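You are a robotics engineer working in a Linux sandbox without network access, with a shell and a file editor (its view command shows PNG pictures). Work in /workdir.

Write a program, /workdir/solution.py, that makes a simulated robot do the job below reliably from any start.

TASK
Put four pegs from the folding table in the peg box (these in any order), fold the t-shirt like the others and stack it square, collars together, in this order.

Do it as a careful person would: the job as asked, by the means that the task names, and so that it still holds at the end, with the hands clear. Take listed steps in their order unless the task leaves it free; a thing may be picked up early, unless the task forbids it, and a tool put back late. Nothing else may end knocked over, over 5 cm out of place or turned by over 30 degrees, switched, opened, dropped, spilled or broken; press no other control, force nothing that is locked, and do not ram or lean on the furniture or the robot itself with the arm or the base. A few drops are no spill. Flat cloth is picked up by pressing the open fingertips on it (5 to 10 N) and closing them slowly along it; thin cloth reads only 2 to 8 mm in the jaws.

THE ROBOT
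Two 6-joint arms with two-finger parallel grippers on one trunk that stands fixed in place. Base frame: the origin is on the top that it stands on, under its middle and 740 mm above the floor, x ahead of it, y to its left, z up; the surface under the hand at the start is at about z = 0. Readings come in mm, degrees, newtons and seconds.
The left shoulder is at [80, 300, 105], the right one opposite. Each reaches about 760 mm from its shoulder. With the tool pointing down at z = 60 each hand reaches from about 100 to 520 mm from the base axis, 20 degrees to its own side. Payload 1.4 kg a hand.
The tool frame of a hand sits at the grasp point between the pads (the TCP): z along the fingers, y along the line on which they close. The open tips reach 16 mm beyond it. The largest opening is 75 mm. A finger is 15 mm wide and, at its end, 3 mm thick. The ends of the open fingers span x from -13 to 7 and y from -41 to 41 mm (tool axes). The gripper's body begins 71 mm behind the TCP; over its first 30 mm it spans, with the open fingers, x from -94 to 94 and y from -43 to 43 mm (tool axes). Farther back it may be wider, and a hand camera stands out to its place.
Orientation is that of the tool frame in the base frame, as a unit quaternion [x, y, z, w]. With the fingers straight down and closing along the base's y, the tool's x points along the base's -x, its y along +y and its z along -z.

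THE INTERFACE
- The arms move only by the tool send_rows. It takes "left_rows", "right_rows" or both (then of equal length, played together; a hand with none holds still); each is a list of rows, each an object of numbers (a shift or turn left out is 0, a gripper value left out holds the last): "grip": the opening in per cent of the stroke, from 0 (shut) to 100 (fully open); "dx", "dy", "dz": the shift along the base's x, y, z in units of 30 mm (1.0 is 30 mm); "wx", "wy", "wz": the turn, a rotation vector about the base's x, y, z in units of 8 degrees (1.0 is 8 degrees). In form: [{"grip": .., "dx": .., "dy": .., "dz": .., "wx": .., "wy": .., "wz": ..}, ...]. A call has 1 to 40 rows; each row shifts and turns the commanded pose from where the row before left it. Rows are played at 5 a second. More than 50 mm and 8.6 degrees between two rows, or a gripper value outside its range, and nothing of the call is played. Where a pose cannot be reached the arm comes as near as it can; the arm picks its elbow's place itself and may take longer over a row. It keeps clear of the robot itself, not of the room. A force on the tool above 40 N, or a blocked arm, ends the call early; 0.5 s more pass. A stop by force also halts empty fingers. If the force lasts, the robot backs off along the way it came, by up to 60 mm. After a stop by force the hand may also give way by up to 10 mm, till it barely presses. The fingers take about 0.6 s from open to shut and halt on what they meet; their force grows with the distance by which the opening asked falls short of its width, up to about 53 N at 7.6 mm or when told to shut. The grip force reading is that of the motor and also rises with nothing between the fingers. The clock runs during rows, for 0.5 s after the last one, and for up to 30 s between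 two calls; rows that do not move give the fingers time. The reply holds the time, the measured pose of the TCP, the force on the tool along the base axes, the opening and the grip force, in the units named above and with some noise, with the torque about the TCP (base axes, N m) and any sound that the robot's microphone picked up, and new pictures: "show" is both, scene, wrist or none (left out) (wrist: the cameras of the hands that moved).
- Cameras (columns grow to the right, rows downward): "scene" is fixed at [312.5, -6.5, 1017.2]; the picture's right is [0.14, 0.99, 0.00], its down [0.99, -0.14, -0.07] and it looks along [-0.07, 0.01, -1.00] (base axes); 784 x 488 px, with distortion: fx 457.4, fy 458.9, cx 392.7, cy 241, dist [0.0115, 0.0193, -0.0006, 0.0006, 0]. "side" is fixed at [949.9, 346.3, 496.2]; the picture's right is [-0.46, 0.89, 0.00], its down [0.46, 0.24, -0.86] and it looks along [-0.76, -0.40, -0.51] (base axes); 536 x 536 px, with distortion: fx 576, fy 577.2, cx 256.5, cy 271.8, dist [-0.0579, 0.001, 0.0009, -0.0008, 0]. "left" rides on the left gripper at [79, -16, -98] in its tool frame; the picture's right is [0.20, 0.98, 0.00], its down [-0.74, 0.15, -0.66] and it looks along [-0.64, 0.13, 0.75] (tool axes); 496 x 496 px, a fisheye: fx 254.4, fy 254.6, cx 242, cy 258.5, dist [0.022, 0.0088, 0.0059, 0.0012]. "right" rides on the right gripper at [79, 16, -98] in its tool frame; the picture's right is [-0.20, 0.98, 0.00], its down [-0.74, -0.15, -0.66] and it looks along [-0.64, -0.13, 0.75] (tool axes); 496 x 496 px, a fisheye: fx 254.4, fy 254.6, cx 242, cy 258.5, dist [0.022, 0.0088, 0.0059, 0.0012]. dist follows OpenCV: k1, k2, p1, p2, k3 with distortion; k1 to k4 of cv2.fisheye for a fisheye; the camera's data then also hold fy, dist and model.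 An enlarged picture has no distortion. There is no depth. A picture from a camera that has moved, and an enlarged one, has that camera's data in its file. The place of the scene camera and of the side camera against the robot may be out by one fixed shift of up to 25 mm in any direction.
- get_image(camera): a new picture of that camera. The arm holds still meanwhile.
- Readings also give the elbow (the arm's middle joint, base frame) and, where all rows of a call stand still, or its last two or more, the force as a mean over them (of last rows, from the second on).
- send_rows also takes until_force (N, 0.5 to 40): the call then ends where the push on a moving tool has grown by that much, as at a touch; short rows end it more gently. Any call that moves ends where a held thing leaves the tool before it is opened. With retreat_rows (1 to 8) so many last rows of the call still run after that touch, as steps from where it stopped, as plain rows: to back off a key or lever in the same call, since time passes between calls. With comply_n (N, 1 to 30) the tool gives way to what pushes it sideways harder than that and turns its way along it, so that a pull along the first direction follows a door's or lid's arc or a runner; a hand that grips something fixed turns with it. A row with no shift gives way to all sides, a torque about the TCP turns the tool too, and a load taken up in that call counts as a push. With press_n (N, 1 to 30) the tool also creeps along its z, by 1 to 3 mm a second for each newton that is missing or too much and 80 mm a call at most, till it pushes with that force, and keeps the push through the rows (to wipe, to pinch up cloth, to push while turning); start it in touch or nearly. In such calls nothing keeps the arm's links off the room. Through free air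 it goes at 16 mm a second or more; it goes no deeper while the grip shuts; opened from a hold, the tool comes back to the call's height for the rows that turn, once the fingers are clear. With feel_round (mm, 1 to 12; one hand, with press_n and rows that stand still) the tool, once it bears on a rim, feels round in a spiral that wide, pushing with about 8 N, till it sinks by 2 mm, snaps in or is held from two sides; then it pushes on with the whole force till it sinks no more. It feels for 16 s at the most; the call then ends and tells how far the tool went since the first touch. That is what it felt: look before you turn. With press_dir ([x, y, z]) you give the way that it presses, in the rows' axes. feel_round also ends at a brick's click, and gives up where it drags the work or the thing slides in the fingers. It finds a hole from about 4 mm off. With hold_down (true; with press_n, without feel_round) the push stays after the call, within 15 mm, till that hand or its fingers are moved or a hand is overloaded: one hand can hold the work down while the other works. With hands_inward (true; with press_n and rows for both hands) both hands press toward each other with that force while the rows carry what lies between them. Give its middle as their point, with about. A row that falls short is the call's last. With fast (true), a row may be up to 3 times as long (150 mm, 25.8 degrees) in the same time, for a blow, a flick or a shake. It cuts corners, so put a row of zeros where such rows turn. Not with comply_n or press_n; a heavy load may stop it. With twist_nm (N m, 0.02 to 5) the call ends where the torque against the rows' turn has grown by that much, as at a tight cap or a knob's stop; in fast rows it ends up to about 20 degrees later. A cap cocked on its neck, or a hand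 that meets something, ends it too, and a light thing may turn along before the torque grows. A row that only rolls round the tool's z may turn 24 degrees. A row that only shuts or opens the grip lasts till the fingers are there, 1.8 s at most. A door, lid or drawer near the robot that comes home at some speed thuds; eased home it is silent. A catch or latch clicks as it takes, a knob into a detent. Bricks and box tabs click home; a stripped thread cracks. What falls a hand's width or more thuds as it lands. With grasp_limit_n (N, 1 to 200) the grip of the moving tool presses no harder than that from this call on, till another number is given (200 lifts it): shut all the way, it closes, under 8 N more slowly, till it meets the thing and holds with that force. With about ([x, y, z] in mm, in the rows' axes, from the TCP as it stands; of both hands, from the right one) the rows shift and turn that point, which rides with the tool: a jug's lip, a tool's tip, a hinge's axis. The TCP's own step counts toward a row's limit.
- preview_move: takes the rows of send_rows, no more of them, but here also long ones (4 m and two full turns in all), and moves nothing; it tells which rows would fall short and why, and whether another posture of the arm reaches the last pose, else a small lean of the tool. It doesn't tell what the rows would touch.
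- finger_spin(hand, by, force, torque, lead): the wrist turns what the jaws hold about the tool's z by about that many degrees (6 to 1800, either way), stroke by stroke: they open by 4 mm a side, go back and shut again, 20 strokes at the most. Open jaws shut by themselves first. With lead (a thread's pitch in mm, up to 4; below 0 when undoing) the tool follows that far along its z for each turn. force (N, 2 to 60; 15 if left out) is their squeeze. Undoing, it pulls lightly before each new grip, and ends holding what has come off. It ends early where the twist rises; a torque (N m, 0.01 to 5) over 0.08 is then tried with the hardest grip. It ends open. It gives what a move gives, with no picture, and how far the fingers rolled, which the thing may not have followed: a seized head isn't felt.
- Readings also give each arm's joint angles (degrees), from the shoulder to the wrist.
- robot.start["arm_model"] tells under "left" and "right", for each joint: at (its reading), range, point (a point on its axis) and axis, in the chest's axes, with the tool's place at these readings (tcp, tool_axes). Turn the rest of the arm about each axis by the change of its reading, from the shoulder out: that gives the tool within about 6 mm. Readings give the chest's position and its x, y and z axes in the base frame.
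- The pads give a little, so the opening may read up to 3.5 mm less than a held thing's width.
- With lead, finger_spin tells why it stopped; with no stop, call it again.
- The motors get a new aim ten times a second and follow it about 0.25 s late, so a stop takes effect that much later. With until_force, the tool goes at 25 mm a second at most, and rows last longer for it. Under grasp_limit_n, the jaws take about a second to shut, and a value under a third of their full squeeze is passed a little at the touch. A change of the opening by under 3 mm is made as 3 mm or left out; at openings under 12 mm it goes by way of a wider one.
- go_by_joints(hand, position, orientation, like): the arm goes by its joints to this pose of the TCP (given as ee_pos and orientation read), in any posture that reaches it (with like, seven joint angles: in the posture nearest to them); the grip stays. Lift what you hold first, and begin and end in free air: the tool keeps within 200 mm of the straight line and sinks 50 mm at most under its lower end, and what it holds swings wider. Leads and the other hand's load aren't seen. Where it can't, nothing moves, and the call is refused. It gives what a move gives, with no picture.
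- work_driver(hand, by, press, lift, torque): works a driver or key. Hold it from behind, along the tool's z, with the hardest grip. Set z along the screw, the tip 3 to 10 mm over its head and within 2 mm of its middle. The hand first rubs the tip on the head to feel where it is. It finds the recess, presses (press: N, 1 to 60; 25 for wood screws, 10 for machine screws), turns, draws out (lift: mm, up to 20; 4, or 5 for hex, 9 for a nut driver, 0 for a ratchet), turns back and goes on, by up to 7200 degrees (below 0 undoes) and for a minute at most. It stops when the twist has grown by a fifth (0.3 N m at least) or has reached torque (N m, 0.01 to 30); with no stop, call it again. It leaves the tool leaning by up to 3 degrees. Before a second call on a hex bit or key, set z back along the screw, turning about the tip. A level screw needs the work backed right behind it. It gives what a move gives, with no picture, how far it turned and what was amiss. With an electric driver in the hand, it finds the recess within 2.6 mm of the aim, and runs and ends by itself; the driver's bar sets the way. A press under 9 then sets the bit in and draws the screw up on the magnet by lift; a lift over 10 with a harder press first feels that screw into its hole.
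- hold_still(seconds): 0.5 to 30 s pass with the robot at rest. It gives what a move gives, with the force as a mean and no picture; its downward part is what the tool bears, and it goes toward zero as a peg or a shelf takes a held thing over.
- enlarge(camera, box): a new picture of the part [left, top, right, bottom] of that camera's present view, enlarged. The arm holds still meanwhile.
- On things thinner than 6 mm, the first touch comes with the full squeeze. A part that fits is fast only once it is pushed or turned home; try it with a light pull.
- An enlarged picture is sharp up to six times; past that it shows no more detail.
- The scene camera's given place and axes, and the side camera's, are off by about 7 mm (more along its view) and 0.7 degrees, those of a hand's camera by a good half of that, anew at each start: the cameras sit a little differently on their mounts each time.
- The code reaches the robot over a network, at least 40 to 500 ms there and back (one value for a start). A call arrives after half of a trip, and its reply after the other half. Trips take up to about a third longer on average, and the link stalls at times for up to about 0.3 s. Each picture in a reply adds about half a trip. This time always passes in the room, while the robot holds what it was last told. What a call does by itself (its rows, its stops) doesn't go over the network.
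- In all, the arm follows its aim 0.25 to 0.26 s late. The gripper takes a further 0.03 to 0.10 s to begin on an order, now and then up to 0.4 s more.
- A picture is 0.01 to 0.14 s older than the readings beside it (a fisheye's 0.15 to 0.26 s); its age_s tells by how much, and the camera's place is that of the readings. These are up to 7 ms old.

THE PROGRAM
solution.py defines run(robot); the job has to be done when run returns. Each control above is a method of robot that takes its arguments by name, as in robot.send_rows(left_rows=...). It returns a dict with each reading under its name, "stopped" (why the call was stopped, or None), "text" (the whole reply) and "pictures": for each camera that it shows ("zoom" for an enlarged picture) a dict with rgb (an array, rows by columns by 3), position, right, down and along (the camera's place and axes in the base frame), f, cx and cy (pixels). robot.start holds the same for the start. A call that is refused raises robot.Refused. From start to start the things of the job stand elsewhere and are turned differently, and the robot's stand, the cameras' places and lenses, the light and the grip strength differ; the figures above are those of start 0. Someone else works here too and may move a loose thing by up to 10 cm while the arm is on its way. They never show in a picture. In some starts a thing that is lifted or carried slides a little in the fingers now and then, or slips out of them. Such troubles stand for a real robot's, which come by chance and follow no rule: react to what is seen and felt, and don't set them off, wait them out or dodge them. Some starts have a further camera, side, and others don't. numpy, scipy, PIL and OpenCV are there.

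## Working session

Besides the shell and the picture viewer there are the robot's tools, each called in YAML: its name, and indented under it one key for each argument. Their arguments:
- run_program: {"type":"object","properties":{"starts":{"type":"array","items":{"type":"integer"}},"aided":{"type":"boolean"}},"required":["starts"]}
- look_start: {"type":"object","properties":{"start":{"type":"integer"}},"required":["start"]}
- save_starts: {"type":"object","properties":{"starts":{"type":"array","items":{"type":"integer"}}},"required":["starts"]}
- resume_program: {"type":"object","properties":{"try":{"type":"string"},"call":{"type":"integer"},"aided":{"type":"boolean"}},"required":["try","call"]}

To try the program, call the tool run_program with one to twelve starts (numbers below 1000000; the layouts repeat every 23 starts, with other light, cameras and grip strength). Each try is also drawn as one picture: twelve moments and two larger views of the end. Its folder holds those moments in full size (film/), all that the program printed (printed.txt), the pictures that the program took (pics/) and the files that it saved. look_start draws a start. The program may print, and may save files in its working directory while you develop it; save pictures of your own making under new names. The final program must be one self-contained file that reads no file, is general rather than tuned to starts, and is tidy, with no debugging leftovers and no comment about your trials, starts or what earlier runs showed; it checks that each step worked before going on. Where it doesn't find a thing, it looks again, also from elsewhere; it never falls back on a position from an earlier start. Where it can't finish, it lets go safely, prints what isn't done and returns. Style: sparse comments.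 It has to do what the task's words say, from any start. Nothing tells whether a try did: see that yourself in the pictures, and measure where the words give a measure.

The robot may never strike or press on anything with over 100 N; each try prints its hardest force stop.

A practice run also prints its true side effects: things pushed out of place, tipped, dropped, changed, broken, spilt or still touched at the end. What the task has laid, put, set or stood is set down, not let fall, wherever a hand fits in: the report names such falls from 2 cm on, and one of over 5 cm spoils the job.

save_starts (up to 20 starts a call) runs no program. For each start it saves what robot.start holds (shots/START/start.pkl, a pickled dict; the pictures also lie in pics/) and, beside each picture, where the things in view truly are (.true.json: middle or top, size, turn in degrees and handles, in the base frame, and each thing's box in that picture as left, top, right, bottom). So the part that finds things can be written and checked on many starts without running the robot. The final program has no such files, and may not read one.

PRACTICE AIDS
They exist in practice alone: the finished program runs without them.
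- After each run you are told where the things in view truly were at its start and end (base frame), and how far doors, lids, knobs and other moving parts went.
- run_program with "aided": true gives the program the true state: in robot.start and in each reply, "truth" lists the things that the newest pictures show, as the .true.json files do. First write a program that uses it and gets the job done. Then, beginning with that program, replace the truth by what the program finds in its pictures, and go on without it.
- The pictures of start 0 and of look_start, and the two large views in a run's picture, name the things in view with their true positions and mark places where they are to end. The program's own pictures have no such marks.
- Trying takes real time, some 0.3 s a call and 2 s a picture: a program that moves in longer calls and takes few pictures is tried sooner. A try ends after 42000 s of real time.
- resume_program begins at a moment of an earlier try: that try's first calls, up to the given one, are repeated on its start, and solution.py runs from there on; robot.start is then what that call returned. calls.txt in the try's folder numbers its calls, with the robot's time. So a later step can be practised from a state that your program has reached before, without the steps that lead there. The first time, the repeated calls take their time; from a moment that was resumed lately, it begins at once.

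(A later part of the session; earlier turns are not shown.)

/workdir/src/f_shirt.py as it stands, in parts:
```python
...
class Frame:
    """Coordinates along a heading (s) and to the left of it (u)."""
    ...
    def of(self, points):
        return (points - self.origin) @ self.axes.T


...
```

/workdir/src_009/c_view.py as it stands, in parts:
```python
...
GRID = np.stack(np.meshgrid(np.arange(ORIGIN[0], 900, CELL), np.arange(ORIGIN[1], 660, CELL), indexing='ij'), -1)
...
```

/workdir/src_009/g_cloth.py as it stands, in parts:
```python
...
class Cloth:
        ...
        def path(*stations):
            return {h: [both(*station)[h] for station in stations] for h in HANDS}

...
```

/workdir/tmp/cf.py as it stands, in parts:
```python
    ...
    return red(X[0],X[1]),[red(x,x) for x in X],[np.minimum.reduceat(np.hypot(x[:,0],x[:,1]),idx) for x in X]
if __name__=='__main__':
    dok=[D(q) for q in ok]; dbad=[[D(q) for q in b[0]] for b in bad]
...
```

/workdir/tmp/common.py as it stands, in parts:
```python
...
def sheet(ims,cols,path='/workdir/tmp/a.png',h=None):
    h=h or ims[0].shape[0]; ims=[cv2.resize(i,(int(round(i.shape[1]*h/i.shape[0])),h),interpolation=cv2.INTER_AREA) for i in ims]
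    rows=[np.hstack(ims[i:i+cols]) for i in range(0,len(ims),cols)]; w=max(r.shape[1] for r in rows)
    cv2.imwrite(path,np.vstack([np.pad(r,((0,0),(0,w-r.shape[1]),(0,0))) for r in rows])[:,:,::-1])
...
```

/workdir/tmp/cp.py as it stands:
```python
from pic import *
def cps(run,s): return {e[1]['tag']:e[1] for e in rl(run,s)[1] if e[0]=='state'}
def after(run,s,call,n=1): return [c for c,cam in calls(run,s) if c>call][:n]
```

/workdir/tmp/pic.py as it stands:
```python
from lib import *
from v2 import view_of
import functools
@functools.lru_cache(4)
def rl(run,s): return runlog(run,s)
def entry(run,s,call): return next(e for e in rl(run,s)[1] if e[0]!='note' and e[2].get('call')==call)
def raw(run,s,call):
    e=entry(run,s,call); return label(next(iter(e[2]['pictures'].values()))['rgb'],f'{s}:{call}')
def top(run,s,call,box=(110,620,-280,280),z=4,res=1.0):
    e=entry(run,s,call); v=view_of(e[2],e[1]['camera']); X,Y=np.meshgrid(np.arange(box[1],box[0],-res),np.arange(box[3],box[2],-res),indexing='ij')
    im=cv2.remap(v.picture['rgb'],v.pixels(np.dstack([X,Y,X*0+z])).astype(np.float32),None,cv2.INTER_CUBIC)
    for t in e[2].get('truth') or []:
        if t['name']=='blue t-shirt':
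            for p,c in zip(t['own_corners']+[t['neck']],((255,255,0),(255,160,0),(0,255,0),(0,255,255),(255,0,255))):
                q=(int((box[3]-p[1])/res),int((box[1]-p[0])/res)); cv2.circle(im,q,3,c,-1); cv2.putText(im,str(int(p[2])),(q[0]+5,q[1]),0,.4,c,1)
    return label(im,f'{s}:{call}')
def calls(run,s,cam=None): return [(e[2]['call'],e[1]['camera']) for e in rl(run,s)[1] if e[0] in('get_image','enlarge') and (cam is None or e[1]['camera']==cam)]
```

View /workdir/tmp/a.png

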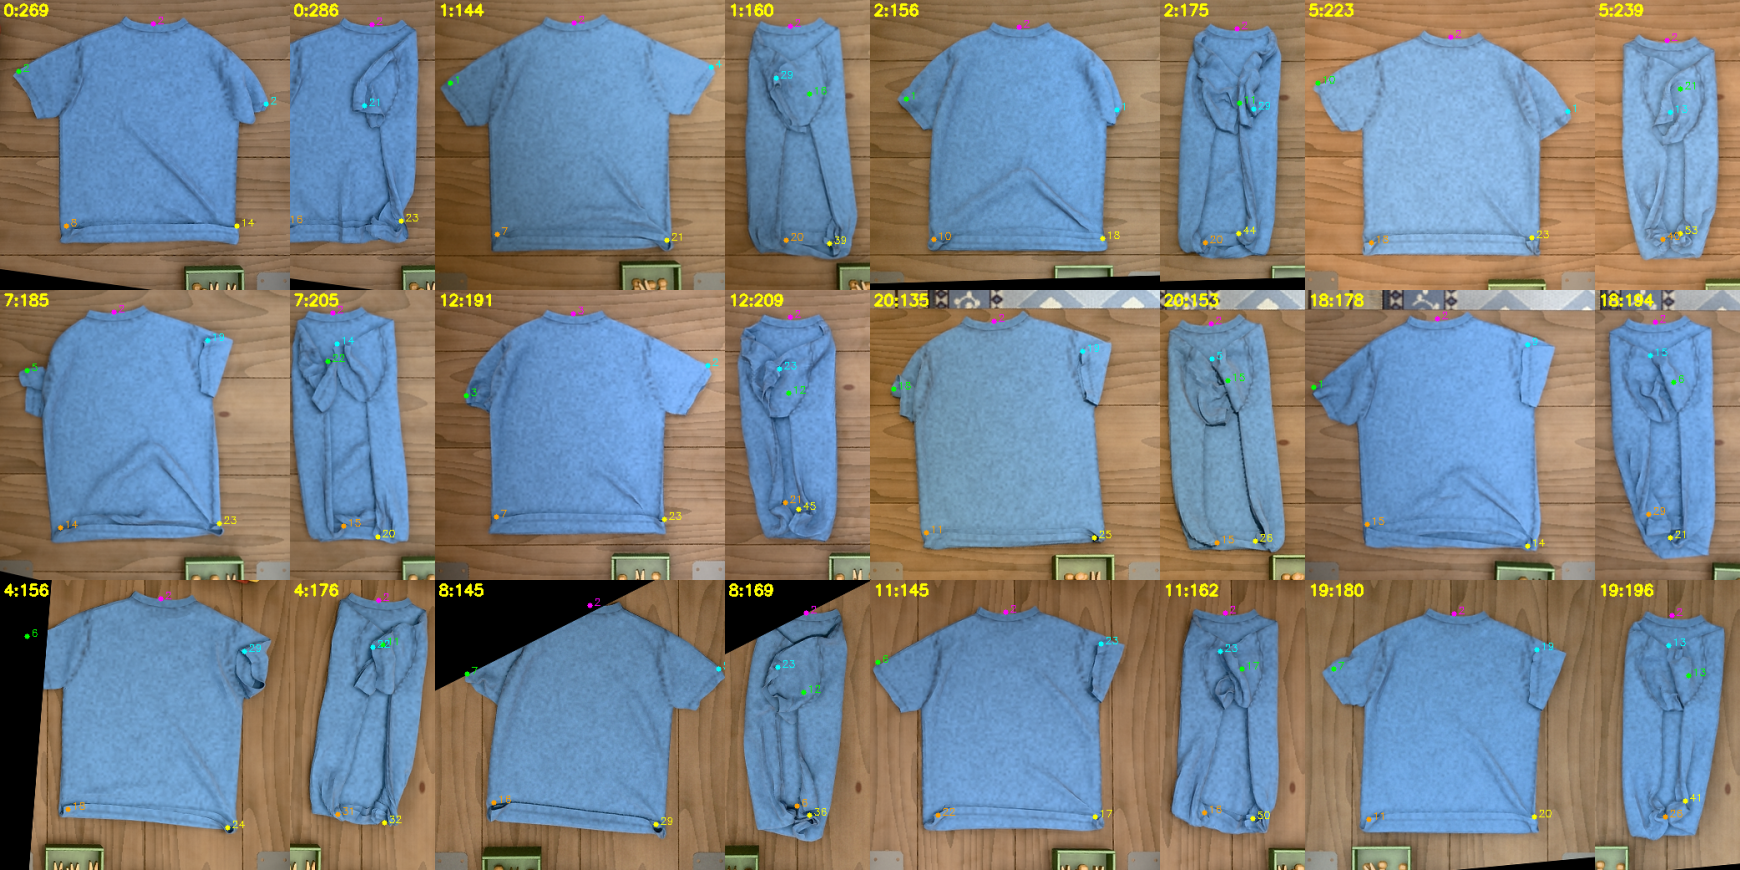

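```bash
cd /workdir && python3 - <<'E'
import sys; sys.path.insert(0,'/workdir/tmp')
from cp import *
ims=[]
for s in (2,5):
    c=cps('010',s); 
    ks=[k for k in calls('010',s) if c['slid']['call']<k[0]<=c['stacked']['call']+8]
    print(s,ks)
    ims+=[raw('010',s,k) for k,cam in ks[1:6]]
sheet(ims,5,h=330)
E
grep -v '^  # shirt' runs/010_start2/log.txt | awk '/CHECKPOINT slid/{f=1} f' | cut -c1-260 | head -60
```

```text
2 [(192, 'scene'), (199, 'side'), (201, 'side'), (203, 'side'), (207, 'left'), (209, 'scene')]
5 [(268, 'scene'), (276, 'side'), (278, 'side'), (280, 'side'), (284, 'left'), (286, 'scene')]
CHECKPOINT slid 191
  #192 t=None +1s enlarge scene  2.28 times; it has an f, cx and cy of its own
mask
try 53.39 [28.72, 21.6]
  #193 t=None +3s preview_move   left hand would fall short: row 12 (row 12: joint 4 at its end (1 is at the shoulder); short by 155.0 mm and 31.0 degrees; another posture of the arm reaches the last pos
try 54.41 [21.52, 28.8]
  #194 t=None +1s preview_move   every row is in reach
pinch {'left': [507.9, 60.2, 16.9, -2.9, 30.0, -1.5], 'right': [512.4, -69.8, 20.6, -2.9, 12.6, 11.4]}
  #195 t=332.9 +7s send_rows 13 l[505, 58, 67] w35.2 F[0, 0, 0] r[510, -71, 66] w34.9 F[-10, -3, -3]
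  #196 t=334.3 +12s send_rows 4 l[510, 56, 16] w35.2 F[1, -1, 3] r[510, -70, 20] w34.6 F[7, 2, 7]
lacking {'left': 0.13, 'right': 0.0} {'left': [1.9, -4.0, -1.1], 'right': [-2.4, -0.7, -0.6]}
  #197 t=336.4 +40s send_rows 5 l[511, 45, 16] w2.6 F[-2, 2, 2] r[514, -57, 18] w2.2 F[-3, -2, 2]
  #198 t=341.6 +85s send_rows 23 l[277, 292, 517] w2.6 F[0, -1, -1] r[276, 182, 518] w2.2 F[0, -1, -3]
  #199 t=None +2s get_image side 
  #200 t=344.4 +39s send_rows 10 l[529, 275, 275] w2.6 F[-10, 0, -10] r[519, 171, 279] w2.2 F[-8, -8, -5]
  #201 t=None +2s get_image side 
  #202 t=347.6 +60s send_rows 13 l[318, 287, 78] w2.6 F[2, 1, 0] r[301, 189, 79] w2.2 F[-1, -3, -1]
laid {'left': [4.8, -2.9, 3.0], 'right': [1.3, -0.3, 3.2]}
  #203 t=None +3s get_image side 
  #204 t=349.3 +34s send_rows 5 l[303, 288, 129] w26.6 F[2, 1, -3] r[289, 189, 125] w26.2 F[-5, -8, -5]
  #205 t=353.3 +22s send_rows 17 l[115, 597, 197] w26.6 F[0, -1, -1] r[117, -604, 198] w26.2 F[1, -2, 0]
CHECKPOINT stacked 205
  #206 t=356.6 +6s send_rows 11 l[430, 231, 298] w0.0 F[0, 0, -2]
  #207 t=None +1s get_image left 
TRUTH stacked 207 [['blue t-shi', [379.0, 248.0, 49.0], None, None], ['folded yel', [411.0, 236.0, 31.0], [189.0, 229.0, 21.0], 85.0], ['folded red', [414.0, 242.0, 10.0], [189.0, 229.0, 21.0], 84.0]]
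  #208 t=359.5 +5s send_rows 11 l[118, 597, 199] w0.0 F[0, 0, 0]
  #209 t=None +1s get_image scene 
pile at [363.8, 246.6] 186.24 243.86 235.07 [[411.3, 236.7], -3.2]
  #210 t=None +1s preview_move   every row is in reach
push left 0 137.43 -0.0 1 [242.3, 233.3, 23.2, 6.2, 19.9, 2.2] [379.0, 248.3, 23.2, 6.2, 19.9, 2.2]
  #211 t=362.8 +6s send_rows 10 l[219, 229, 110] w59.8 F[3, 0, 3]
  #212 t=367.1 +64s send_rows 18 l[358, 245, 23] w59.8 F[-4, 2, -2]
  #213 t=368.2 +17s send_rows 3 l[361, 245, 148] w59.8 F[-2, 0, -4]
  #214 t=371.0 +4s send_rows 11 l[115, 599, 198] w59.8 F[0, 1, 0]
  #215 t=None +1s get_image scene 
pile at [470.0, 262.6] 5.42 241.41 232.25 [[500.4, 261.5], 6.24]
  #216 t=None +1s preview_move   every row is in reach
push left 0 29.37 -0.0 1 [348.4, 251.1, 23.2, 5.4, 19.9, 1.9] [377.6, 253.9, 23.2, 5.4, 19.9, 1.9]
  #217 t=373.9 +4s send_rows 10 l[324, 248, 112] w59.8 F[4, 0, 2]
  #218 t=376.8 +25s send_rows 12 l[359, 251, 24] w59.8 F[-6, 2, -2]
  #219 t=378.0 +14s send_rows 3 l[358, 252, 149] w59.8 F[-2, 0, -4]
  #220 t=380.8 +4s send_rows 11 l[116, 600, 200] w59.8 F[1, 2, 1]
  #221 t=None +1s get_image scene 
pile at [473.0, 262.9] 5.89 238.28 232.88 [[499.2, 265.4], 5.42]
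  #222 t=None +1s preview_move   every row is in reach
push left 0 27.09 -0.0 1 [351.5, 250.4, 23.2, 5.9, 19.9, 2.1] [378.5, 253.2, 23.2, 5.9, 19.9, 2.1]
  #223 t=383.6 +5s send_rows 10 l[329, 244, 112] w59.8 F[3, 0, 1]
  #224 t=386.6 +24s send_rows 12 l[359, 250, 25] w59.8 F[-4, 2, -2]
  #225 t=387.8 +14s send_rows 3 l[359, 251, 146] w59.8 F[0, 0, -3]
  #226 t=390.6 +5s send_rows 11 l[118, 602, 200] w59.8 F[0, -1, -2]
  #227 t=None +1s get_image scene 
pile at [474.5, 263.3] 6.38 237.53 232.65 [[500.0, 265.7], 5.89]
  #228 t=None +1s preview_move   every row is in reach
push left 0 26.47 -0.0 1 [353.1, 249.7, 23.2, 6.4, 19.9, 2.2] [379.4, 252.6, 23.2, 6.4, 19.9, 2.2]
  #229 t=393.5 +4s send_rows 10 l[330, 245, 112] w59.8 F[4, 0, 3]
  #230 t=396.4 +21s send_rows 12 l[360, 250, 24] w59.8 F[0, 1, 0]
  #231 t=397.6 +15s send_rows 3 l[362, 250, 148] w59.8 F[-4, 0, -5]
  #232 t=400.4 +5s send_rows 11 l[115, 597, 201] w59.8 F[2, 2, 2]
  #233 t=None +1s get_image scene 
pile at [475.1, 263.5] 6.41 238.31 232.45 [[500.8, 266.2], 6.38]
```

View /workdir/tmp/a.png

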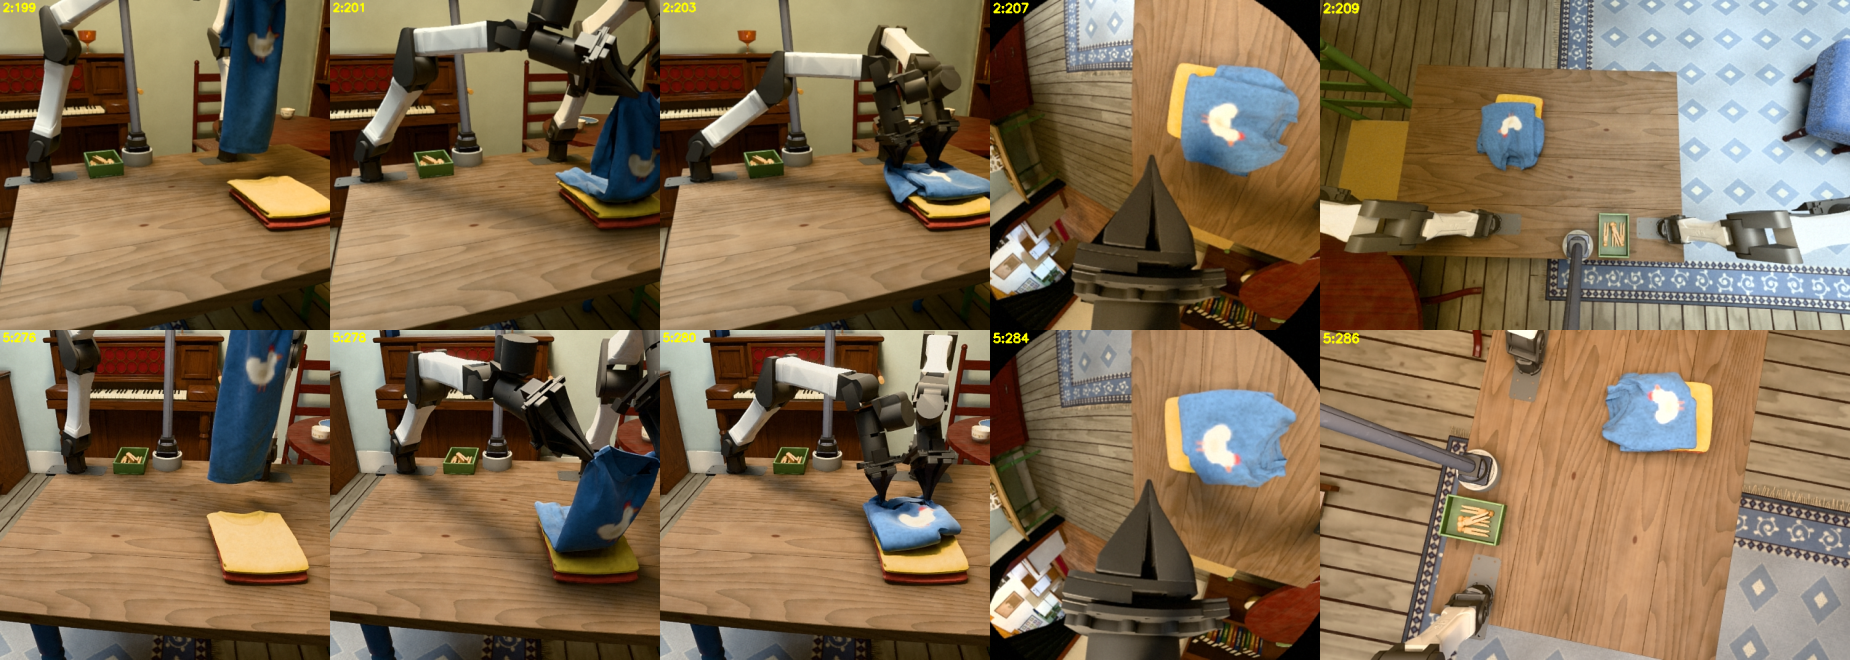

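```bash
cd /workdir && python3 - <<'E'
import sys; sys.path.insert(0,'/workdir/tmp')
from cp import *
ims=[]
for s in (4,8,11,19):
    c=cps('010',s); 
    k=after('010',s,c['packet']['call'])[0]
    ims.append(top('010',s,k,(50,390,-170,170),15,1.0))
for s in (2,5):
    c=cps('010',s); k=after('010',s,c['stacked']['call'])[0]
    ims.append(top('010',s,k,(220,560,60,400),50,1.0))
sheet(ims,3,h=480)
E
```

```text
(no output)
```

View /workdir/tmp/a.png

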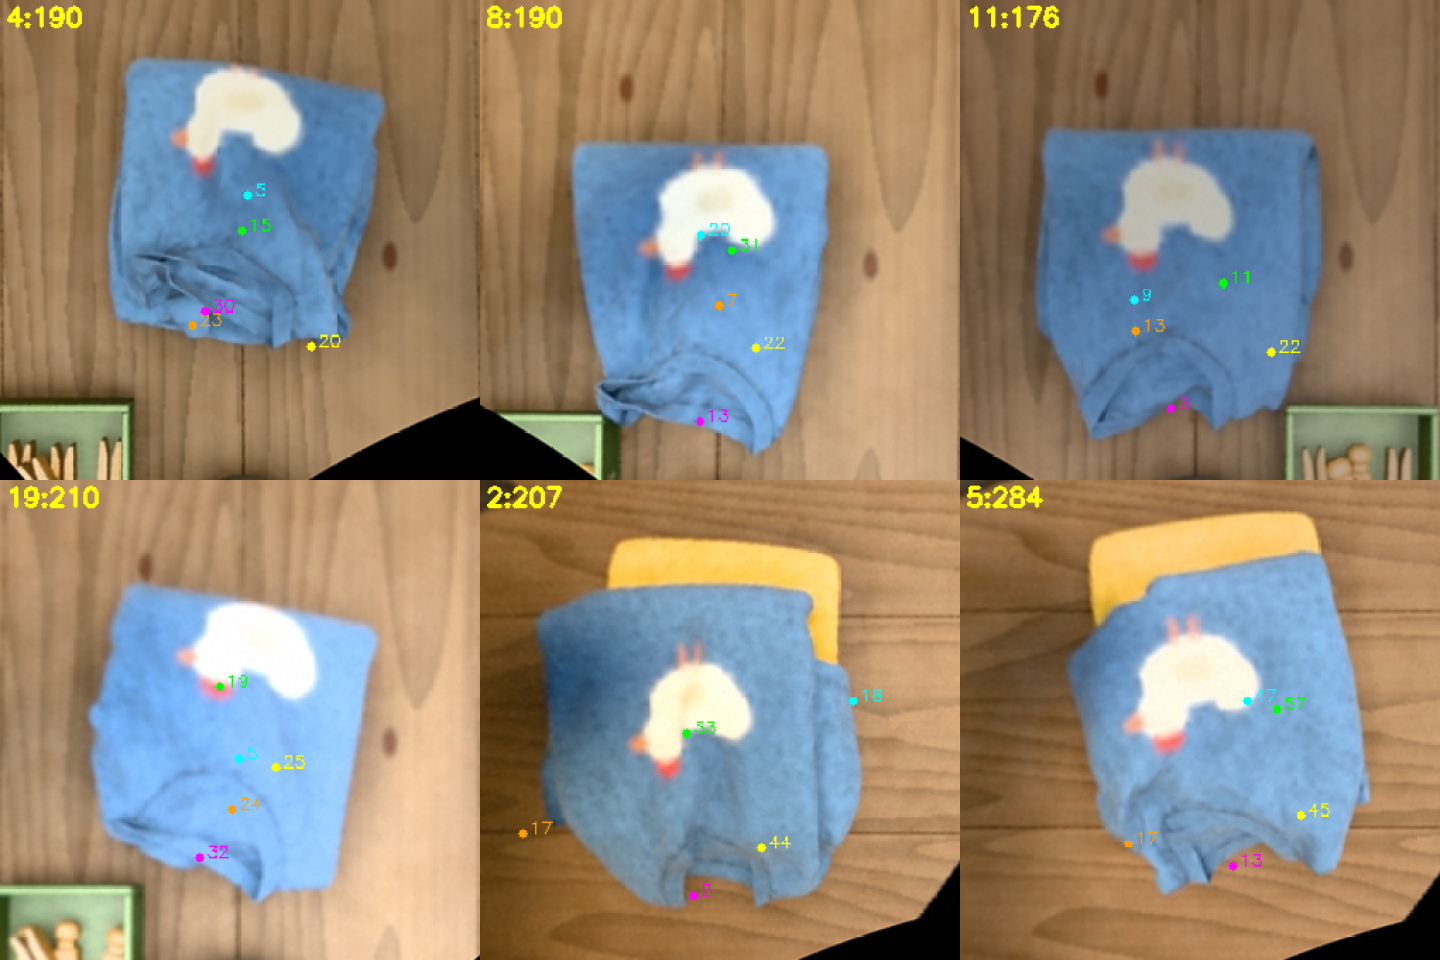

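```bash
cd /workdir && python3 - <<'E'
import sys; sys.path.insert(0,'/workdir/tmp')
from cp import *
ims=[]
for s in (4,8,11,19):
    c=cps('010',s); 
    ks=[k for k,cam in calls('010',s,'scene') if k>c['packet']['call']]
    ks=ks[:4]+[k for k in ks[4:] if k>c['slid']['call']][:3]
    ims+=[top('010',s,k,(80,900,-360,360),30,2.5) for k in (ks+ks[-1:]*7)[:7]]
sheet(ims,7,h=290)
E
for s in 4 8; do grep -E '^(squeeze|lag|pile at|push|TRUTH|laid)' runs/010_start$s/log.txt | cut -c1-250 | tail -n +3| head -14; done
```

```text
pile at [681.7, -125.4] 72.15 218.26 179.22 [[683.3, -125.2], -108.01]
squeeze [[681.7, -125.4], -107.85] [[525.0, 75.0], -42.0] {'left': [[664.0, -5.3, 19.4, -77.1, 34.0, -36.6], [413.3, 113.4, 23.1, -57.8, 19.5, -10.3]], 'right': [[603.9, -214.2, 23.1, 79.3, 14.3, 16.7], [571.3, -35.2, 21.8, 113.0, 4.2, 33.7]]}
lag {'left': [0.0, 0.0, -3.6, 0.0, 0.0, 0.0], 'right': [0.0, 0.0, 2.0, 0.0, 0.0, 0.0]} {'left': [2.4, 8.4, 3.5], 'right': [-5.7, -4.3, -0.1]}
TRUTH slid 207 [['blue t-shi', [246.0, 2.0, 17.0], None, None]]
laid {'left': [-5.4, -1.8, 2.5], 'right': [-4.2, 1.9, 1.8]}
TRUTH stacked 220 [['blue t-shi', [532.0, 76.0, 14.0], None, None], ['folded yel', [715.0, -103.0, 31.0], [189.0, 229.0, 21.0], -59.0], ['folded red', [706.0, -106.0, 10.0], [189.0, 229.0, 21.0], -43.0]]
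pile at [513.9, 79.7] 137.65 200.33 195.73 [[525.0, 75.0], -42.0]
squeeze [[513.9, 79.7], -42.35] [[597.7, -97.4], -108.01] {'left': [[403.2, 119.8, 23.1, -12.3, 16.3, -14.8], [585.8, 26.4, 17.9, -53.4, 6.7, -57.6]], 'right': [[559.4, -33.5, 19.4, 53.9, 5.3, 49.7], [521.0, -186.9, 23.1, 39.3, 7.8, 20.6]]}
lag {'left': [0.0, 0.0, -3.2, 0.0, 0.0, 0.0], 'right': [0.0, 0.0, -8.0, 0.0, 0.0, 0.0]} {'left': [-2.3, 0.2, 0.8], 'right': [1.4, -5.8, 0.4]}
pile at [591.1, 60.7] 139.96 198.74 178.81 [[597.7, -97.4], -108.01]
squeeze [[591.1, 60.7], -40.04] [[597.7, -97.4], -108.01] {'left': [[478.8, 96.3, 23.1, -10.0, 16.8, -14.2], [585.8, 26.4, 17.9, -53.4, 6.7, -57.6]], 'right': [[639.8, -51.0, 18.6, 139.0, 10.3, 53.0], [518.6, -193.5, 16.3, 129.3, 23.4, 61.7]]}
lag {'left': [0.0, 0.0, -4.2, 0.0, 0.0, 0.0], 'right': [0.0, 0.0, -8.0, 0.0, 0.0, 0.0]} {'left': [-1.4, 0.1, 1.4], 'right': [20.2, -2.4, 34.1]}
pile at [610.5, 63.5] 118.47 215.26 189.35 [[597.7, -97.4], -108.01]
squeeze [[610.5, 63.5], -61.53] [[597.7, -97.4], -108.01] {'left': [[515.2, 144.0, 15.4, -149.8, 35.2, -60.5], [582.6, 26.8, 15.4, -158.4, 25.8, -65.1]], 'right': [[618.5, -59.7, 18.6, 139.1, 10.2, 53.0], [518.6, -193.5, 16.3, 129.3, 23.4, 61.7]]}
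pile at [705.1, -81.0] 61.46 218.45 178.23 [[709.2, -80.6], -118.4]
squeeze [[705.1, -81.0], -118.54] [[495.0, 30.0], -42.0] {'left': [[710.7, 43.4, 17.1, -152.1, 29.0, -54.8], [382.8, 70.5, 23.1, -132.0, 16.3, -14.7]], 'right': [[612.8, -156.6, 23.1, 121.5, 10.5, 19.3], [542.6, -78.9, 23.1, 140.0, 3.8, 21.7]]}
lag {'left': [0.0, 0.0, -8.0, 0.0, 0.0, 0.0], 'right': [0.0, 0.0, -6.5, 0.0, 0.0, 0.0]} {'left': [2.0, 12.1, -3.2], 'right': [0.5, 1.8, 5.1]}
pile at [709.5, -87.9] 57.55 218.85 179.74 [[495.0, 30.0], -42.0]
squeeze [[709.5, -87.9], -122.45] [[495.0, 30.0], -42.0] {'left': [[722.9, 35.5, 17.1, -152.3, 28.8, -54.9], [382.8, 70.5, 23.1, -132.0, 16.3, -14.7]], 'right': [[612.2, -157.0, 23.1, 117.6, 11.8, 18.6], [542.6, -78.9, 23.1, 140.0, 3.8, 21.7]]}
lag {'left': [0.0, 0.0, -7.1, 0.0, 0.0, 0.0], 'right': [0.0, 0.0, -8.0, 0.0, 0.0, 0.0]} {'left': [2.0, 4.5, 0.5], 'right': [-4.5, -0.9, 6.4]}
pile at [709.2, -99.7] 53.91 217.11 178.85 [[495.0, 30.0], -42.0]
squeeze [[709.2, -99.7], -126.09] [[495.0, 30.0], -42.0] {'left': [[729.7, 22.7, 16.3, -153.1, 29.9, -58.9], [382.8, 70.5, 23.1, -132.0, 16.3, -14.7]], 'right': [[607.7, -162.5, 23.1, 113.9, 13.0, 17.8], [542.6, -78.9, 23.1, 140.0, 3.8, 21.7]]}
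lag {'left': [0.0, 0.0, -8.0, 0.0, 0.0, 0.0], 'right': [0.0, 0.0, -2.7, 0.0, 0.0, 0.0]} {'left': [4.7, 6.5, 15.1], 'right': [-2.7, -8.3, 6.1]}
pile at [710.7, -107.9] 59.34 218.68 181.17 [[495.0, 30.0], -42.0]
squeeze [[710.7, -107.9], -120.66] [[495.0, 30.0], -42.0] {'left': [[720.8, 16.2, 17.1, -153.8, 27.3, -55.6], [382.8, 70.5, 23.1, -132.0, 16.3, -14.7]], 'right': [[615.6, -180.0, 23.1, 119.3, 11.2, 18.9], [542.6, -78.9, 23.1, 140.0, 3.8, 21.7]]}
lag {'left': [0.0, 0.0, -0.9, 0.0, 0.0, 0.0], 'right': [0.0, 0.0, -5.9, 0.0, 0.0, 0.0]} {'left': [4.7, 7.0, 5.3], 'right': [-3.2, -9.8, 6.7]}
pile at [709.1, -112.9] 63.38 219.57 181.7 [[495.0, 30.0], -42.0]
squeeze [[709.1, -112.9], -116.62] [[495.0, 30.0], -42.0] {'left': [[711.2, 12.0, 17.1, -154.4, 26.7, -55.9], [382.8, 70.5, 23.1, -132.0, 16.3, -14.7]], 'right': [[619.3, -191.6, 23.1, 123.4, 9.9, 19.7], [542.6, -78.9, 23.1, 140.0, 3.8, 21.7]]}
```

View /workdir/tmp/a.png

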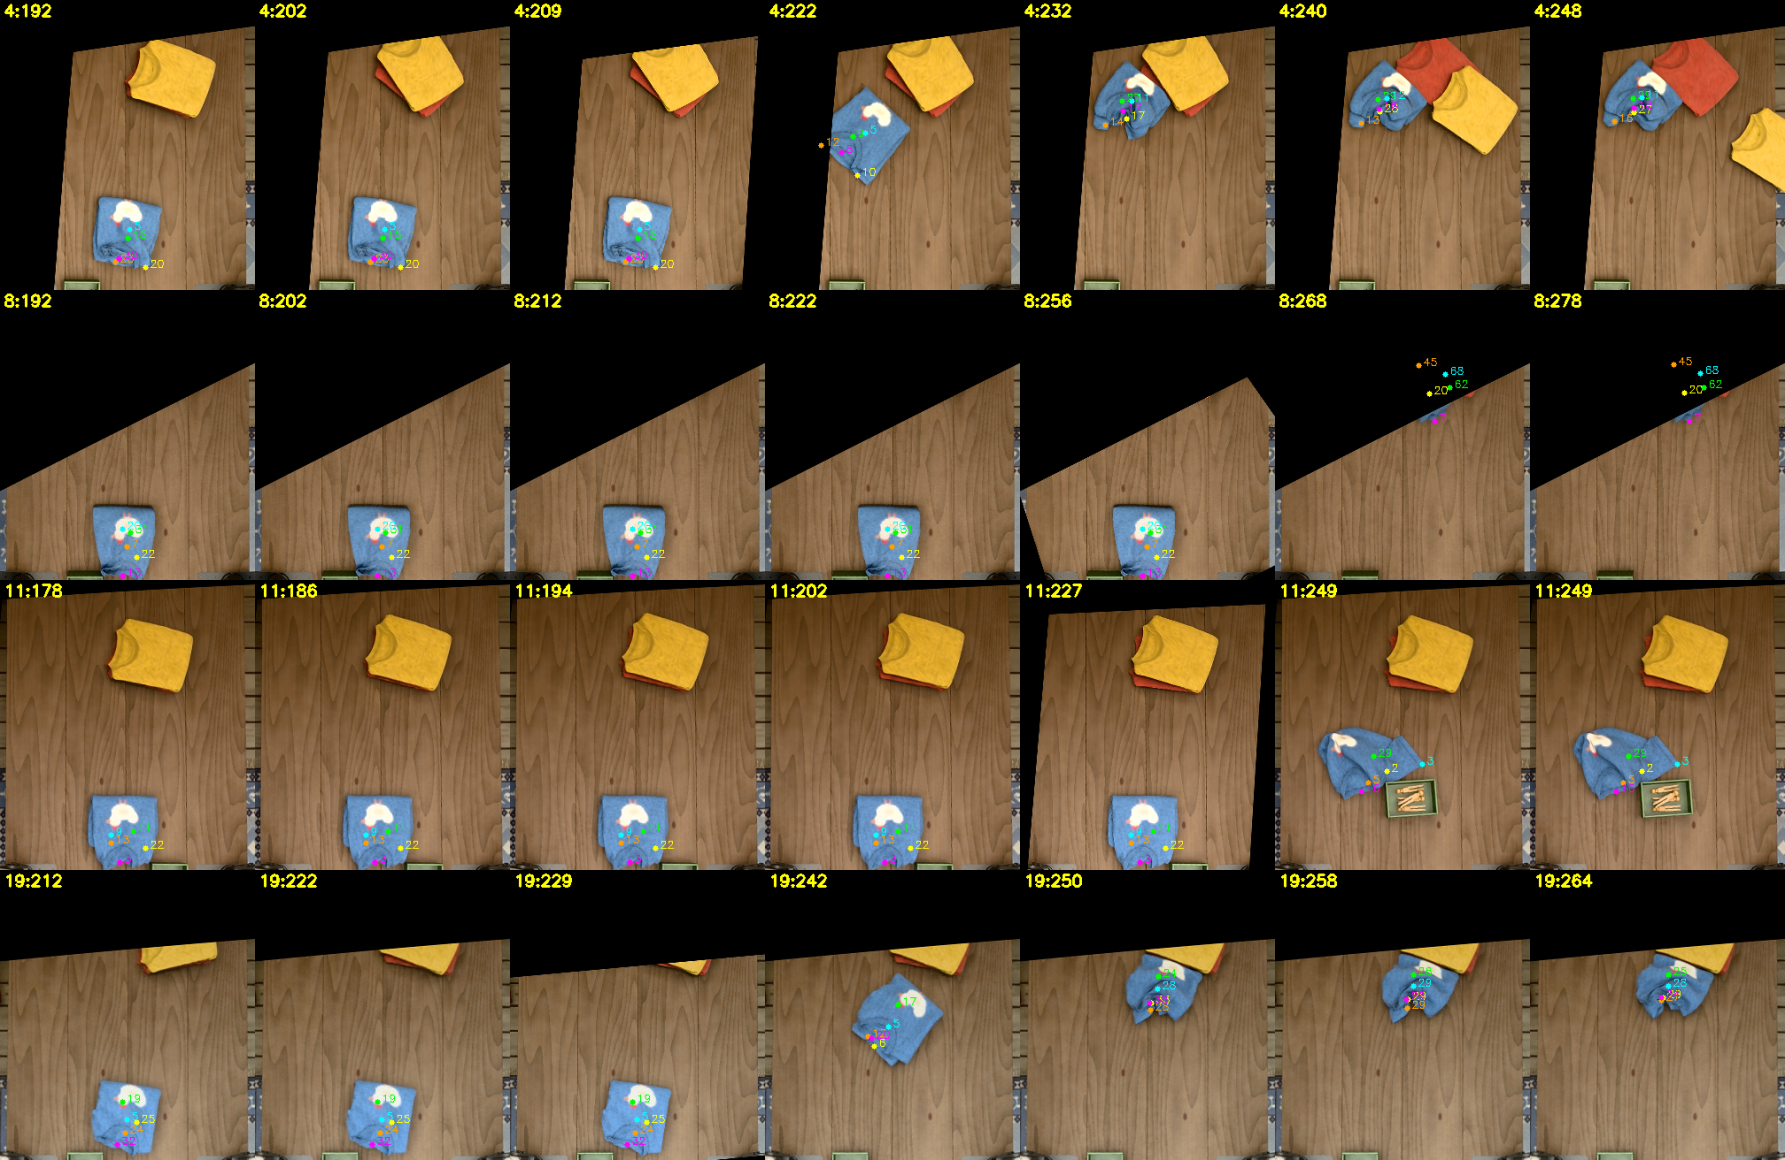

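```bash
cd /workdir && python3 - <<'E'
import sys; sys.path.insert(0,'/workdir/tmp')
from cp import *
ims=[]
for s,p in ((4,(525,75)),(19,(490,-15)),(8,(690,-100))):
    c=cps('010',s); 
    ks=[k for k in calls('010',s) if c['slid']['call']<k[0]<=c['stacked']['call']+3]; print(ks)
    for k,cam in ks[1:]:
        ims.append(raw('010',s,k) if cam in('side','scene') else top('010',s,k,(p[0]-170,p[0]+170,p[1]-170,p[1]+170),15 if s!=8 else 50,1.0))
sheet(ims[:6],3,h=400)
E
grep -A7 -m1 '^squeeze' runs/010_start11/log.txt | cut -c1-200;  grep -A7 -m1 '^squeeze' runs/010_start4/log.txt | cut -c1-200
```

```text
[(209, 'scene'), (215, 'side'), (220, 'left')]
[(229, 'scene'), (235, 'side'), (240, 'right')]
[(256, 'scene'), (266, 'right')]
squeeze [[687.0, -65.4], -102.53] [[480.0, -15.0], -42.0] {'left': [[658.8, 52.5, 20.0, -72.7, 33.8, -31.2], [368.8, 24.6, 23.1, -72.0, 16.3, -14.7]], 'right': [[617.0, -166.7, 19.4, 39.3, 17.7, 46.8]
  #180 t=370.2 +8s send_rows 15 l[665, 86, 117] w0.0 F[9, -3, 3] r[609, -206, 113] w0.0 F[12, 0, 3]
  #181 t=372.5 +4s send_rows 7 l[667, 88, 27] w0.0 F[0, 1, 0] r[607, -206, 23] w0.0 F[0, -1, 0]
  #182 t=374.3 +4s send_rows 5 l[661, 58, 18] w0.0 F[-1, 1, 1] r[616, -170, 18] w0.0 F[-3, 0, 0]
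lag {'left': [0.0, 0.0, -7.1, 0.0, 0.0, 0.0], 'right': [0.0, 0.0, -2.8, 0.0, 0.0, 0.0]} {'left': [2.3, 5.4, 4.9], 'right': [-1.0, -3.7, 1.9]}
  #183 t=379.1 +11s send_rows 19 l[350, 42, 19] w0.0 F[-1, 3, 0] r[554, -147, 21] w0.0 F[-6, -1, -1]
  #184 t=380.6 +2s send_rows 3 l[344, 49, 149] w0.0 F[-4, 3, -4] r[553, -146, 146] w0.0 F[12, 1, 4]
  #185 t=384.5 +6s send_rows 14 l[112, 599, 199] w0.0 F[1, 4, 1] r[116, -602, 197] w0.0 F[0, 0, 0]
squeeze [[681.7, -125.4], -107.85] [[525.0, 75.0], -42.0] {'left': [[664.0, -5.3, 19.4, -77.1, 34.0, -36.6], [413.3, 113.4, 23.1, -57.8, 19.5, -10.3]], 'right': [[603.9, -214.2, 23.1, 79.3, 14.3, 16.7
  #196 t=347.2 +7s send_rows 15 l[673, 30, 113] w0.0 F[-14, 5, -3] r[589, -254, 112] w0.0 F[-13, 0, -4]
  #197 t=349.2 +4s send_rows 7 l[674, 32, 23] w0.0 F[2, -1, 1] r[587, -251, 21] w0.0 F[-7, 0, -2]
  #198 t=350.8 +5s send_rows 5 l[666, 3, 19] w0.0 F[-6, 3, -1] r[598, -219, 25] w0.0 F[-15, -2, -2]
lag {'left': [0.0, 0.0, -3.6, 0.0, 0.0, 0.0], 'right': [0.0, 0.0, 2.0, 0.0, 0.0, 0.0]} {'left': [2.4, 8.4, 3.5], 'right': [-5.7, -4.3, -0.1]}
  #199 t=354.8 +13s send_rows 17 l[388, 137, 19] w0.0 F[4, -2, 0] r[593, -63, 23] w0.0 F[-13, -3, -2]
  #200 t=356.1 +3s send_rows 3 l[387, 140, 148] w0.0 F[-5, 1, -6] r[591, -61, 142] w0.0 F[-13, -5, -5]
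  #201 t=359.7 +6s send_rows 15 l[114, 603, 198] w0.0 F[-1, 2, 0] r[113, -602, 197] w0.0 F[0, -1, 1]
```

View /workdir/tmp/a.png

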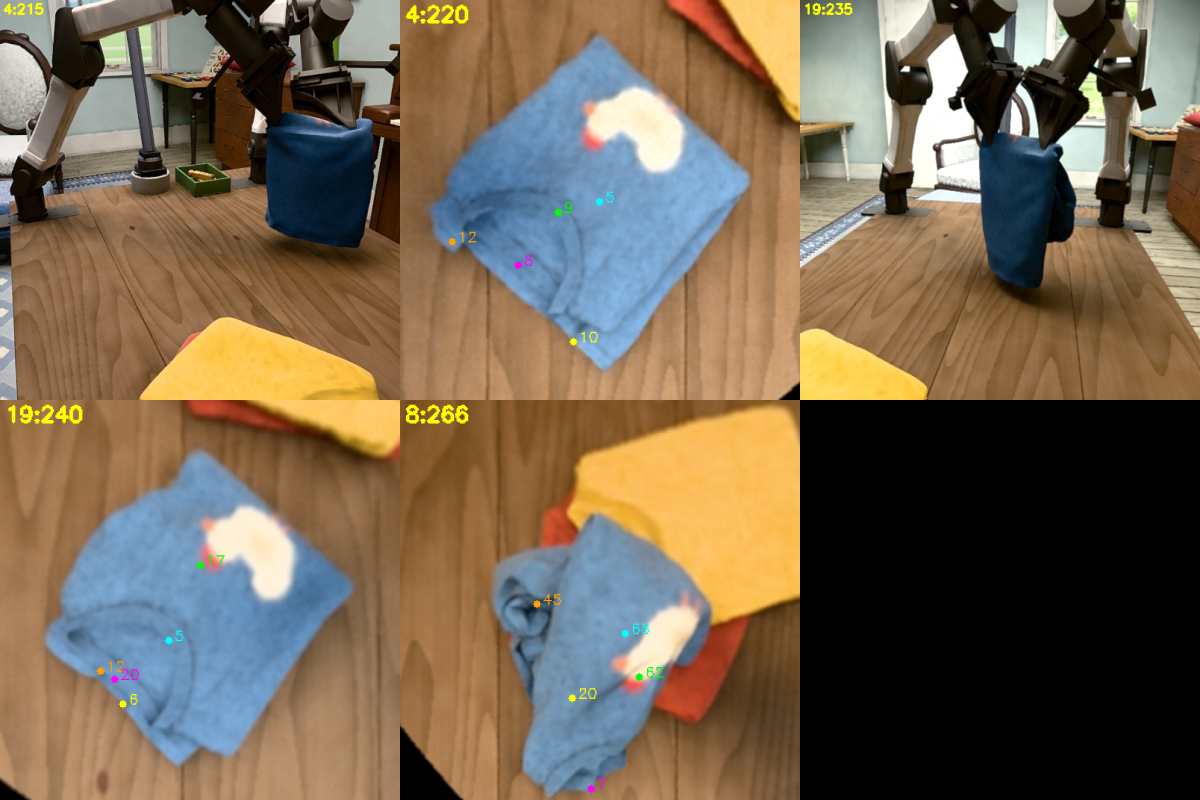

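```bash
cd /workdir && for s in 1 7 12 20 18; do echo == $s; awk '/CHECKPOINT slid/{f=1} /FAILED/{f=0} f' runs/010_start$s/log.txt | grep -E 'preview|^try' | head -6 | sed 's/.*preview_move *//' | cut -c1-190; done; python3 - <<'E'
import sys; sys.path.insert(0,'/workdir/tmp')
from cp import *
L=rl('010',12)[1]; c=cps('010',12)
print([e[2]['text'] for e in L if e[0]=='preview_move' and e[2]['call']>c['slid']['call']][0][:900])
E
grep -n 'CHECKPOINT spread' -A22 runs/010_start0/log.txt | grep -v '# shirt' | cut -c1-200
```

```text
== 1
try 72.44 [10.77, 49.53]
left hand would fall short: row 12, 13, 14 (row 12: joint 4 at its end (1 is at the shoulder); short by 369.0 mm and 93.0 degrees; another posture of the arm reaches the  right hand would fa
try 106.6 [32.37, 63.09]
left hand would fall short: row 12, 13 (row 12: joint 4 at its end (1 is at the shoulder); short by 361.0 mm and 88.0 degrees; another posture of the arm reaches the last right hand would fa
try 107.93 [25.17, 80.2]
left hand would fall short: row 12, 13, 14 (row 12: joint 4 at its end (1 is at the shoulder); short by 364.0 mm and 101.0 degrees; another posture of the arm reaches the right hand would fa
== 7
try 35.59 [10.46, 25.13]
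left hand would fall short: row 12, 13 (row 12: joint 4 at its end (1 is at the shoulder); short by 263.0 mm and 61.0 degrees; another posture of the arm reaches the last right hand would fa
try 35.59 [17.66, 17.93]
left hand would fall short: row 12, 13 (row 12: joint 4 at its end (1 is at the shoulder); short by 256.0 mm and 49.0 degrees; another posture of the arm reaches the last
try 46.83 [28.9, 17.93]
left hand would fall short: row 12 (row 12: joint 4 at its end (1 is at the shoulder); short by 230.0 mm and 36.0 degrees; another posture of the arm reaches the last pos
== 12
try 37.17 [11.24, 25.94]
left hand would fall short: row 12, 13 (row 12: joint 4 at its end (1 is at the shoulder); short by 251.0 mm and 63.0 degrees; another posture of the arm reaches the last
try 46.17 [18.44, 27.74]
left hand would fall short: row 12, 13 (row 12: joint 4 at its end (1 is at the shoulder); short by 237.0 mm and 58.0 degrees; another posture of the arm reaches the last
try 49.59 [13.04, 25.94]
left hand would fall short: row 12, 13 (row 12: joint 4 at its end (1 is at the shoulder); short by 236.0 mm and 57.0 degrees; another posture of the arm reaches the last
== 20
try 35.85 [21.45, 14.4]
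left hand would fall short: row 12, 13, 14 (row 12: joint 4 at its end (1 is at the shoulder); short by 289.0 mm and 80.0 degrees; another posture of the arm reaches the  right hand would fa
try 45.52 [10.65, 28.8]
left hand would fall short: row 12, 13 (row 12: joint 4 at its end (1 is at the shoulder); short by 272.0 mm and 67.0 degrees; another posture of the arm reaches the last
try 50.25 [28.65, 21.6]
left hand would fall short: row 12, 13 (row 12: joint 4 at its end (1 is at the shoulder); short by 287.0 mm and 68.0 degrees; another posture of the arm reaches the last right hand would fa
== 18
try 31.82 [10.39, 21.43]
left hand would fall short: row 12, 13 (row 12: the arm can't take that pose from this posture; short by 130.0 mm and 62.0 degrees; another posture of the arm reaches the
try 31.82 [17.59, 14.23]
left hand would fall short: row 12, 13 (row 12: the arm can't take that pose from this posture; short by 136.0 mm and 64.0 degrees; another posture of the arm reaches the
try 46.22 [10.39, 35.83]
left hand would fall short: row 12, 13 (row 12: the arm can't take that pose from this posture; short by 130.0 mm and 62.0 degrees; another posture of the arm reaches the
left hand would fall short: row 12, 13 (row 12: joint 4 at its end (1 is at the shoulder); short by 251.0 mm and 63.0 degrees; another posture of the arm reaches the last pose)
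386:CHECKPOINT spread 269
387-TIME 1705.3
388-try 14.29 [2.55, 11.73]
389-  #270 t=None +3s preview_move   every row is in reach
390-pinch {'left': [443.1, 217.2, 16.0, -1.1, 0.0, 0.0], 'right': [163.6, 135.6, 16.9, 178.9, 12.0, -0.2]}
391-  #271 t=338.5 +9s send_rows 18 l[441, 217, 66] w35.6 F[1, 0, 2] r[162, 137, 69] w35.1 F[-1, 10, 1]
392-  #272 t=339.9 +11s send_rows 4 l[441, 215, 22] w35.6 F[8, -2, 1] r[163, 137, 28] w35.1 F[-2, 0, 2] right hand out of reach, approached as far as the arm can: row 3 (row 3: the arm would meet the 
393-lacking {'left': 8.0, 'right': 8.0} {'left': [-1.6, -2.4, 6.0], 'right': [-0.6, 1.7, 10.6]}
394-  #273 t=340.9 +18s send_rows 5 l[442, 215, 16] w35.4 F[2, 1, 7] r[163, 137, 28] w35.1 F[-1, 1, 2] right hand out of reach, approached as far as the arm can: row 1 (row 1: the arm would meet the r
395-  #274 t=344.6 +61s send_rows 14 l[438, -36, 25] w35.6 F[-3, 3, -1] r[163, 58, 28] w35.1 F[-1, 5, 6]
396-turned {'left': [-0.7, 0.2, -3.2], 'right': [1.0, 2.3, 1.2]}
397-  #275 t=346.4 +32s send_rows 5 l[438, -44, 77] w26.5 F[10, -7, 3] r[164, 46, 75] w25.1 F[0, 0, -2]
398-  #276 t=351.1 +9s send_rows 19 l[115, 601, 194] w26.5 F[0, 1, 1] r[116, -600, 194] w25.1 F[0, 1, -1]
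399-  #277 t=None +2s enlarge scene  1.74 times; it has an f, cx and cy of its own
401-mask
402-left folded [116.8, -2.9] -1.24 169.3 245.88
403-try 13.74 [9.64, 4.1]
404-  #278 t=None +3s preview_move   every row is in reach
405-pinch {'right': [398.9, -201.1, 16.9, -1.2, 12.0, -0.3], 'left': [166.4, -144.2, 16.0, -1.2, 0.0, 0.0]}
406-  #279 t=357.1 +8s send_rows 16 l[163, -143, 64] w35.6 F[-3, 12, -4] r[398, -201, 69] w35.1 F[1, -1, 2]
407-  #280 t=358.7 +19s send_rows 4 l[163, -144, 23] w35.6 F[2, -10, 8] r[400, -201, 21] w35.0 F[-2, -1, 9]
408-lacking {'right': 0.0, 'left': 0.0} {'right': [1.6, 0.4, 3.9], 'left': [-3.0, -0.0, 7.2]}
```

```bash
cd /workdir && cat > tmp/strip.py <<'E'
from cp import *
def masks(run,s):
    out=[]; call=0
    for e in rl(run,s)[1]:
        if e[0] not in('note','state'): call=e[2]['call']
        if e[0]=='note' and e[1][0]=='mask': out.append((call,np.unpackbits(e[1][1])[:GRID.shape[0]*GRID.shape[1]].reshape(GRID.shape[:2]).astype(bool)))
    return out
def notes(run,s,tag): return [e[1][1:] for e in rl(run,s)[1] if e[0]=='note' and e[1][0]==tag]
def widths(m,F,ss):
    su=F.of(GRID[m]); return ' '.join('%4d/%4d'%(su[abs(su[:,0]-k)<3,1].max(),su[abs(su[:,0]-k)<3,1].min()) if (abs(su[:,0]-k)<3).any() else '    -    ' for k in ss)
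if __name__=='__main__':
  run=sys.argv[1]
  for s in eval(sys.argv[2]):
    c=cps(run,s); M=masks(run,s)
    if 'strip' not in c: continue
    m=[m for k,m in M if k<=c['strip']['call']]
    lf=notes(run,s,'left folded')[-1]; F=Frame(lf[0],lf[1])
    print('%2d'%s,notes(run,s,'VARIANT')[0][1].get('corner'),'L',widths(m[-2],F,(50,120,210,300,380)).replace('/',' ').split()[::2],'|',widths(m[-1],F,(50,120,210,300,380,400)))
E
python3 tmp/strip.py 010 '(1,2,7,20,4,11,5,12,18,8,19)'; python3 - <<'E'
import sys; sys.path.insert(0,'/workdir/tmp')
from cp import *
ims=[]
for s in (1,2,7,20,11,5,12,18):
    c=cps('010',s); L=rl('010',s)[1]
    en=[e[2]['call'] for e in L if e[0]=='enlarge']
    ks=[k for k in en if c['spread']['call']<k<=c['strip']['call']]
    ims+=[top('010',s,ks[0],(70,560,-190,120),6,1.0)]
sheet(ims,4,h=490)
E
```

```text
 1 90 L ['88', '88', '87', '82', '75'] |   86/-101   88/-103   87/ -96   80/ -91   73/ -88   69/ -87
 2 90 L ['91', '92', '92', '88', '78'] |   89/ -77   90/ -81   92/ -81   90/ -79   76/ -79   77/ -72
 7 90 L ['80', '85', '89', '87', '80'] |   76/-106   83/-108   89/-102   85/-102   78/-102   73/-103
20 90 L ['90', '101', '97', '90', '81'] |   86/ -92   95/ -94   93/ -93   88/ -95   79/ -93   75/ -91
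 4 90 L ['76', '83', '83', '77', '70'] |   86/ -68   90/ -87   85/ -93   77/ -95   70/ -92   68/ -90
11 90 L ['70', '84', '79', '76', '68'] |   70/ -79   88/ -95   81/ -94   74/ -97   68/ -97   59/ -98
 5 0 L ['51', '65', '76', '76', '73'] |   46/ -68   63/ -88   74/ -95   74/ -93   71/ -90   71/ -88
12 0 L ['58', '74', '88', '95', '89'] |   60/ -67   74/ -77   87/ -80   93/ -78   87/ -78   85/ -73
18 0 L ['44', '65', '86', '85', '85'] |   44/ -87   66/ -95   84/ -98   83/ -98   81/-101   80/-102
 8 0 L ['70', '87', '96', '93', '83'] |   72/ -55   87/ -67   96/ -76   91/ -79   79/ -76   76/ -71
19 0 L ['63', '74', '77', '79', '76'] |   61/ -64   74/ -77   75/ -90   77/ -96   74/ -99   69/ -98
```

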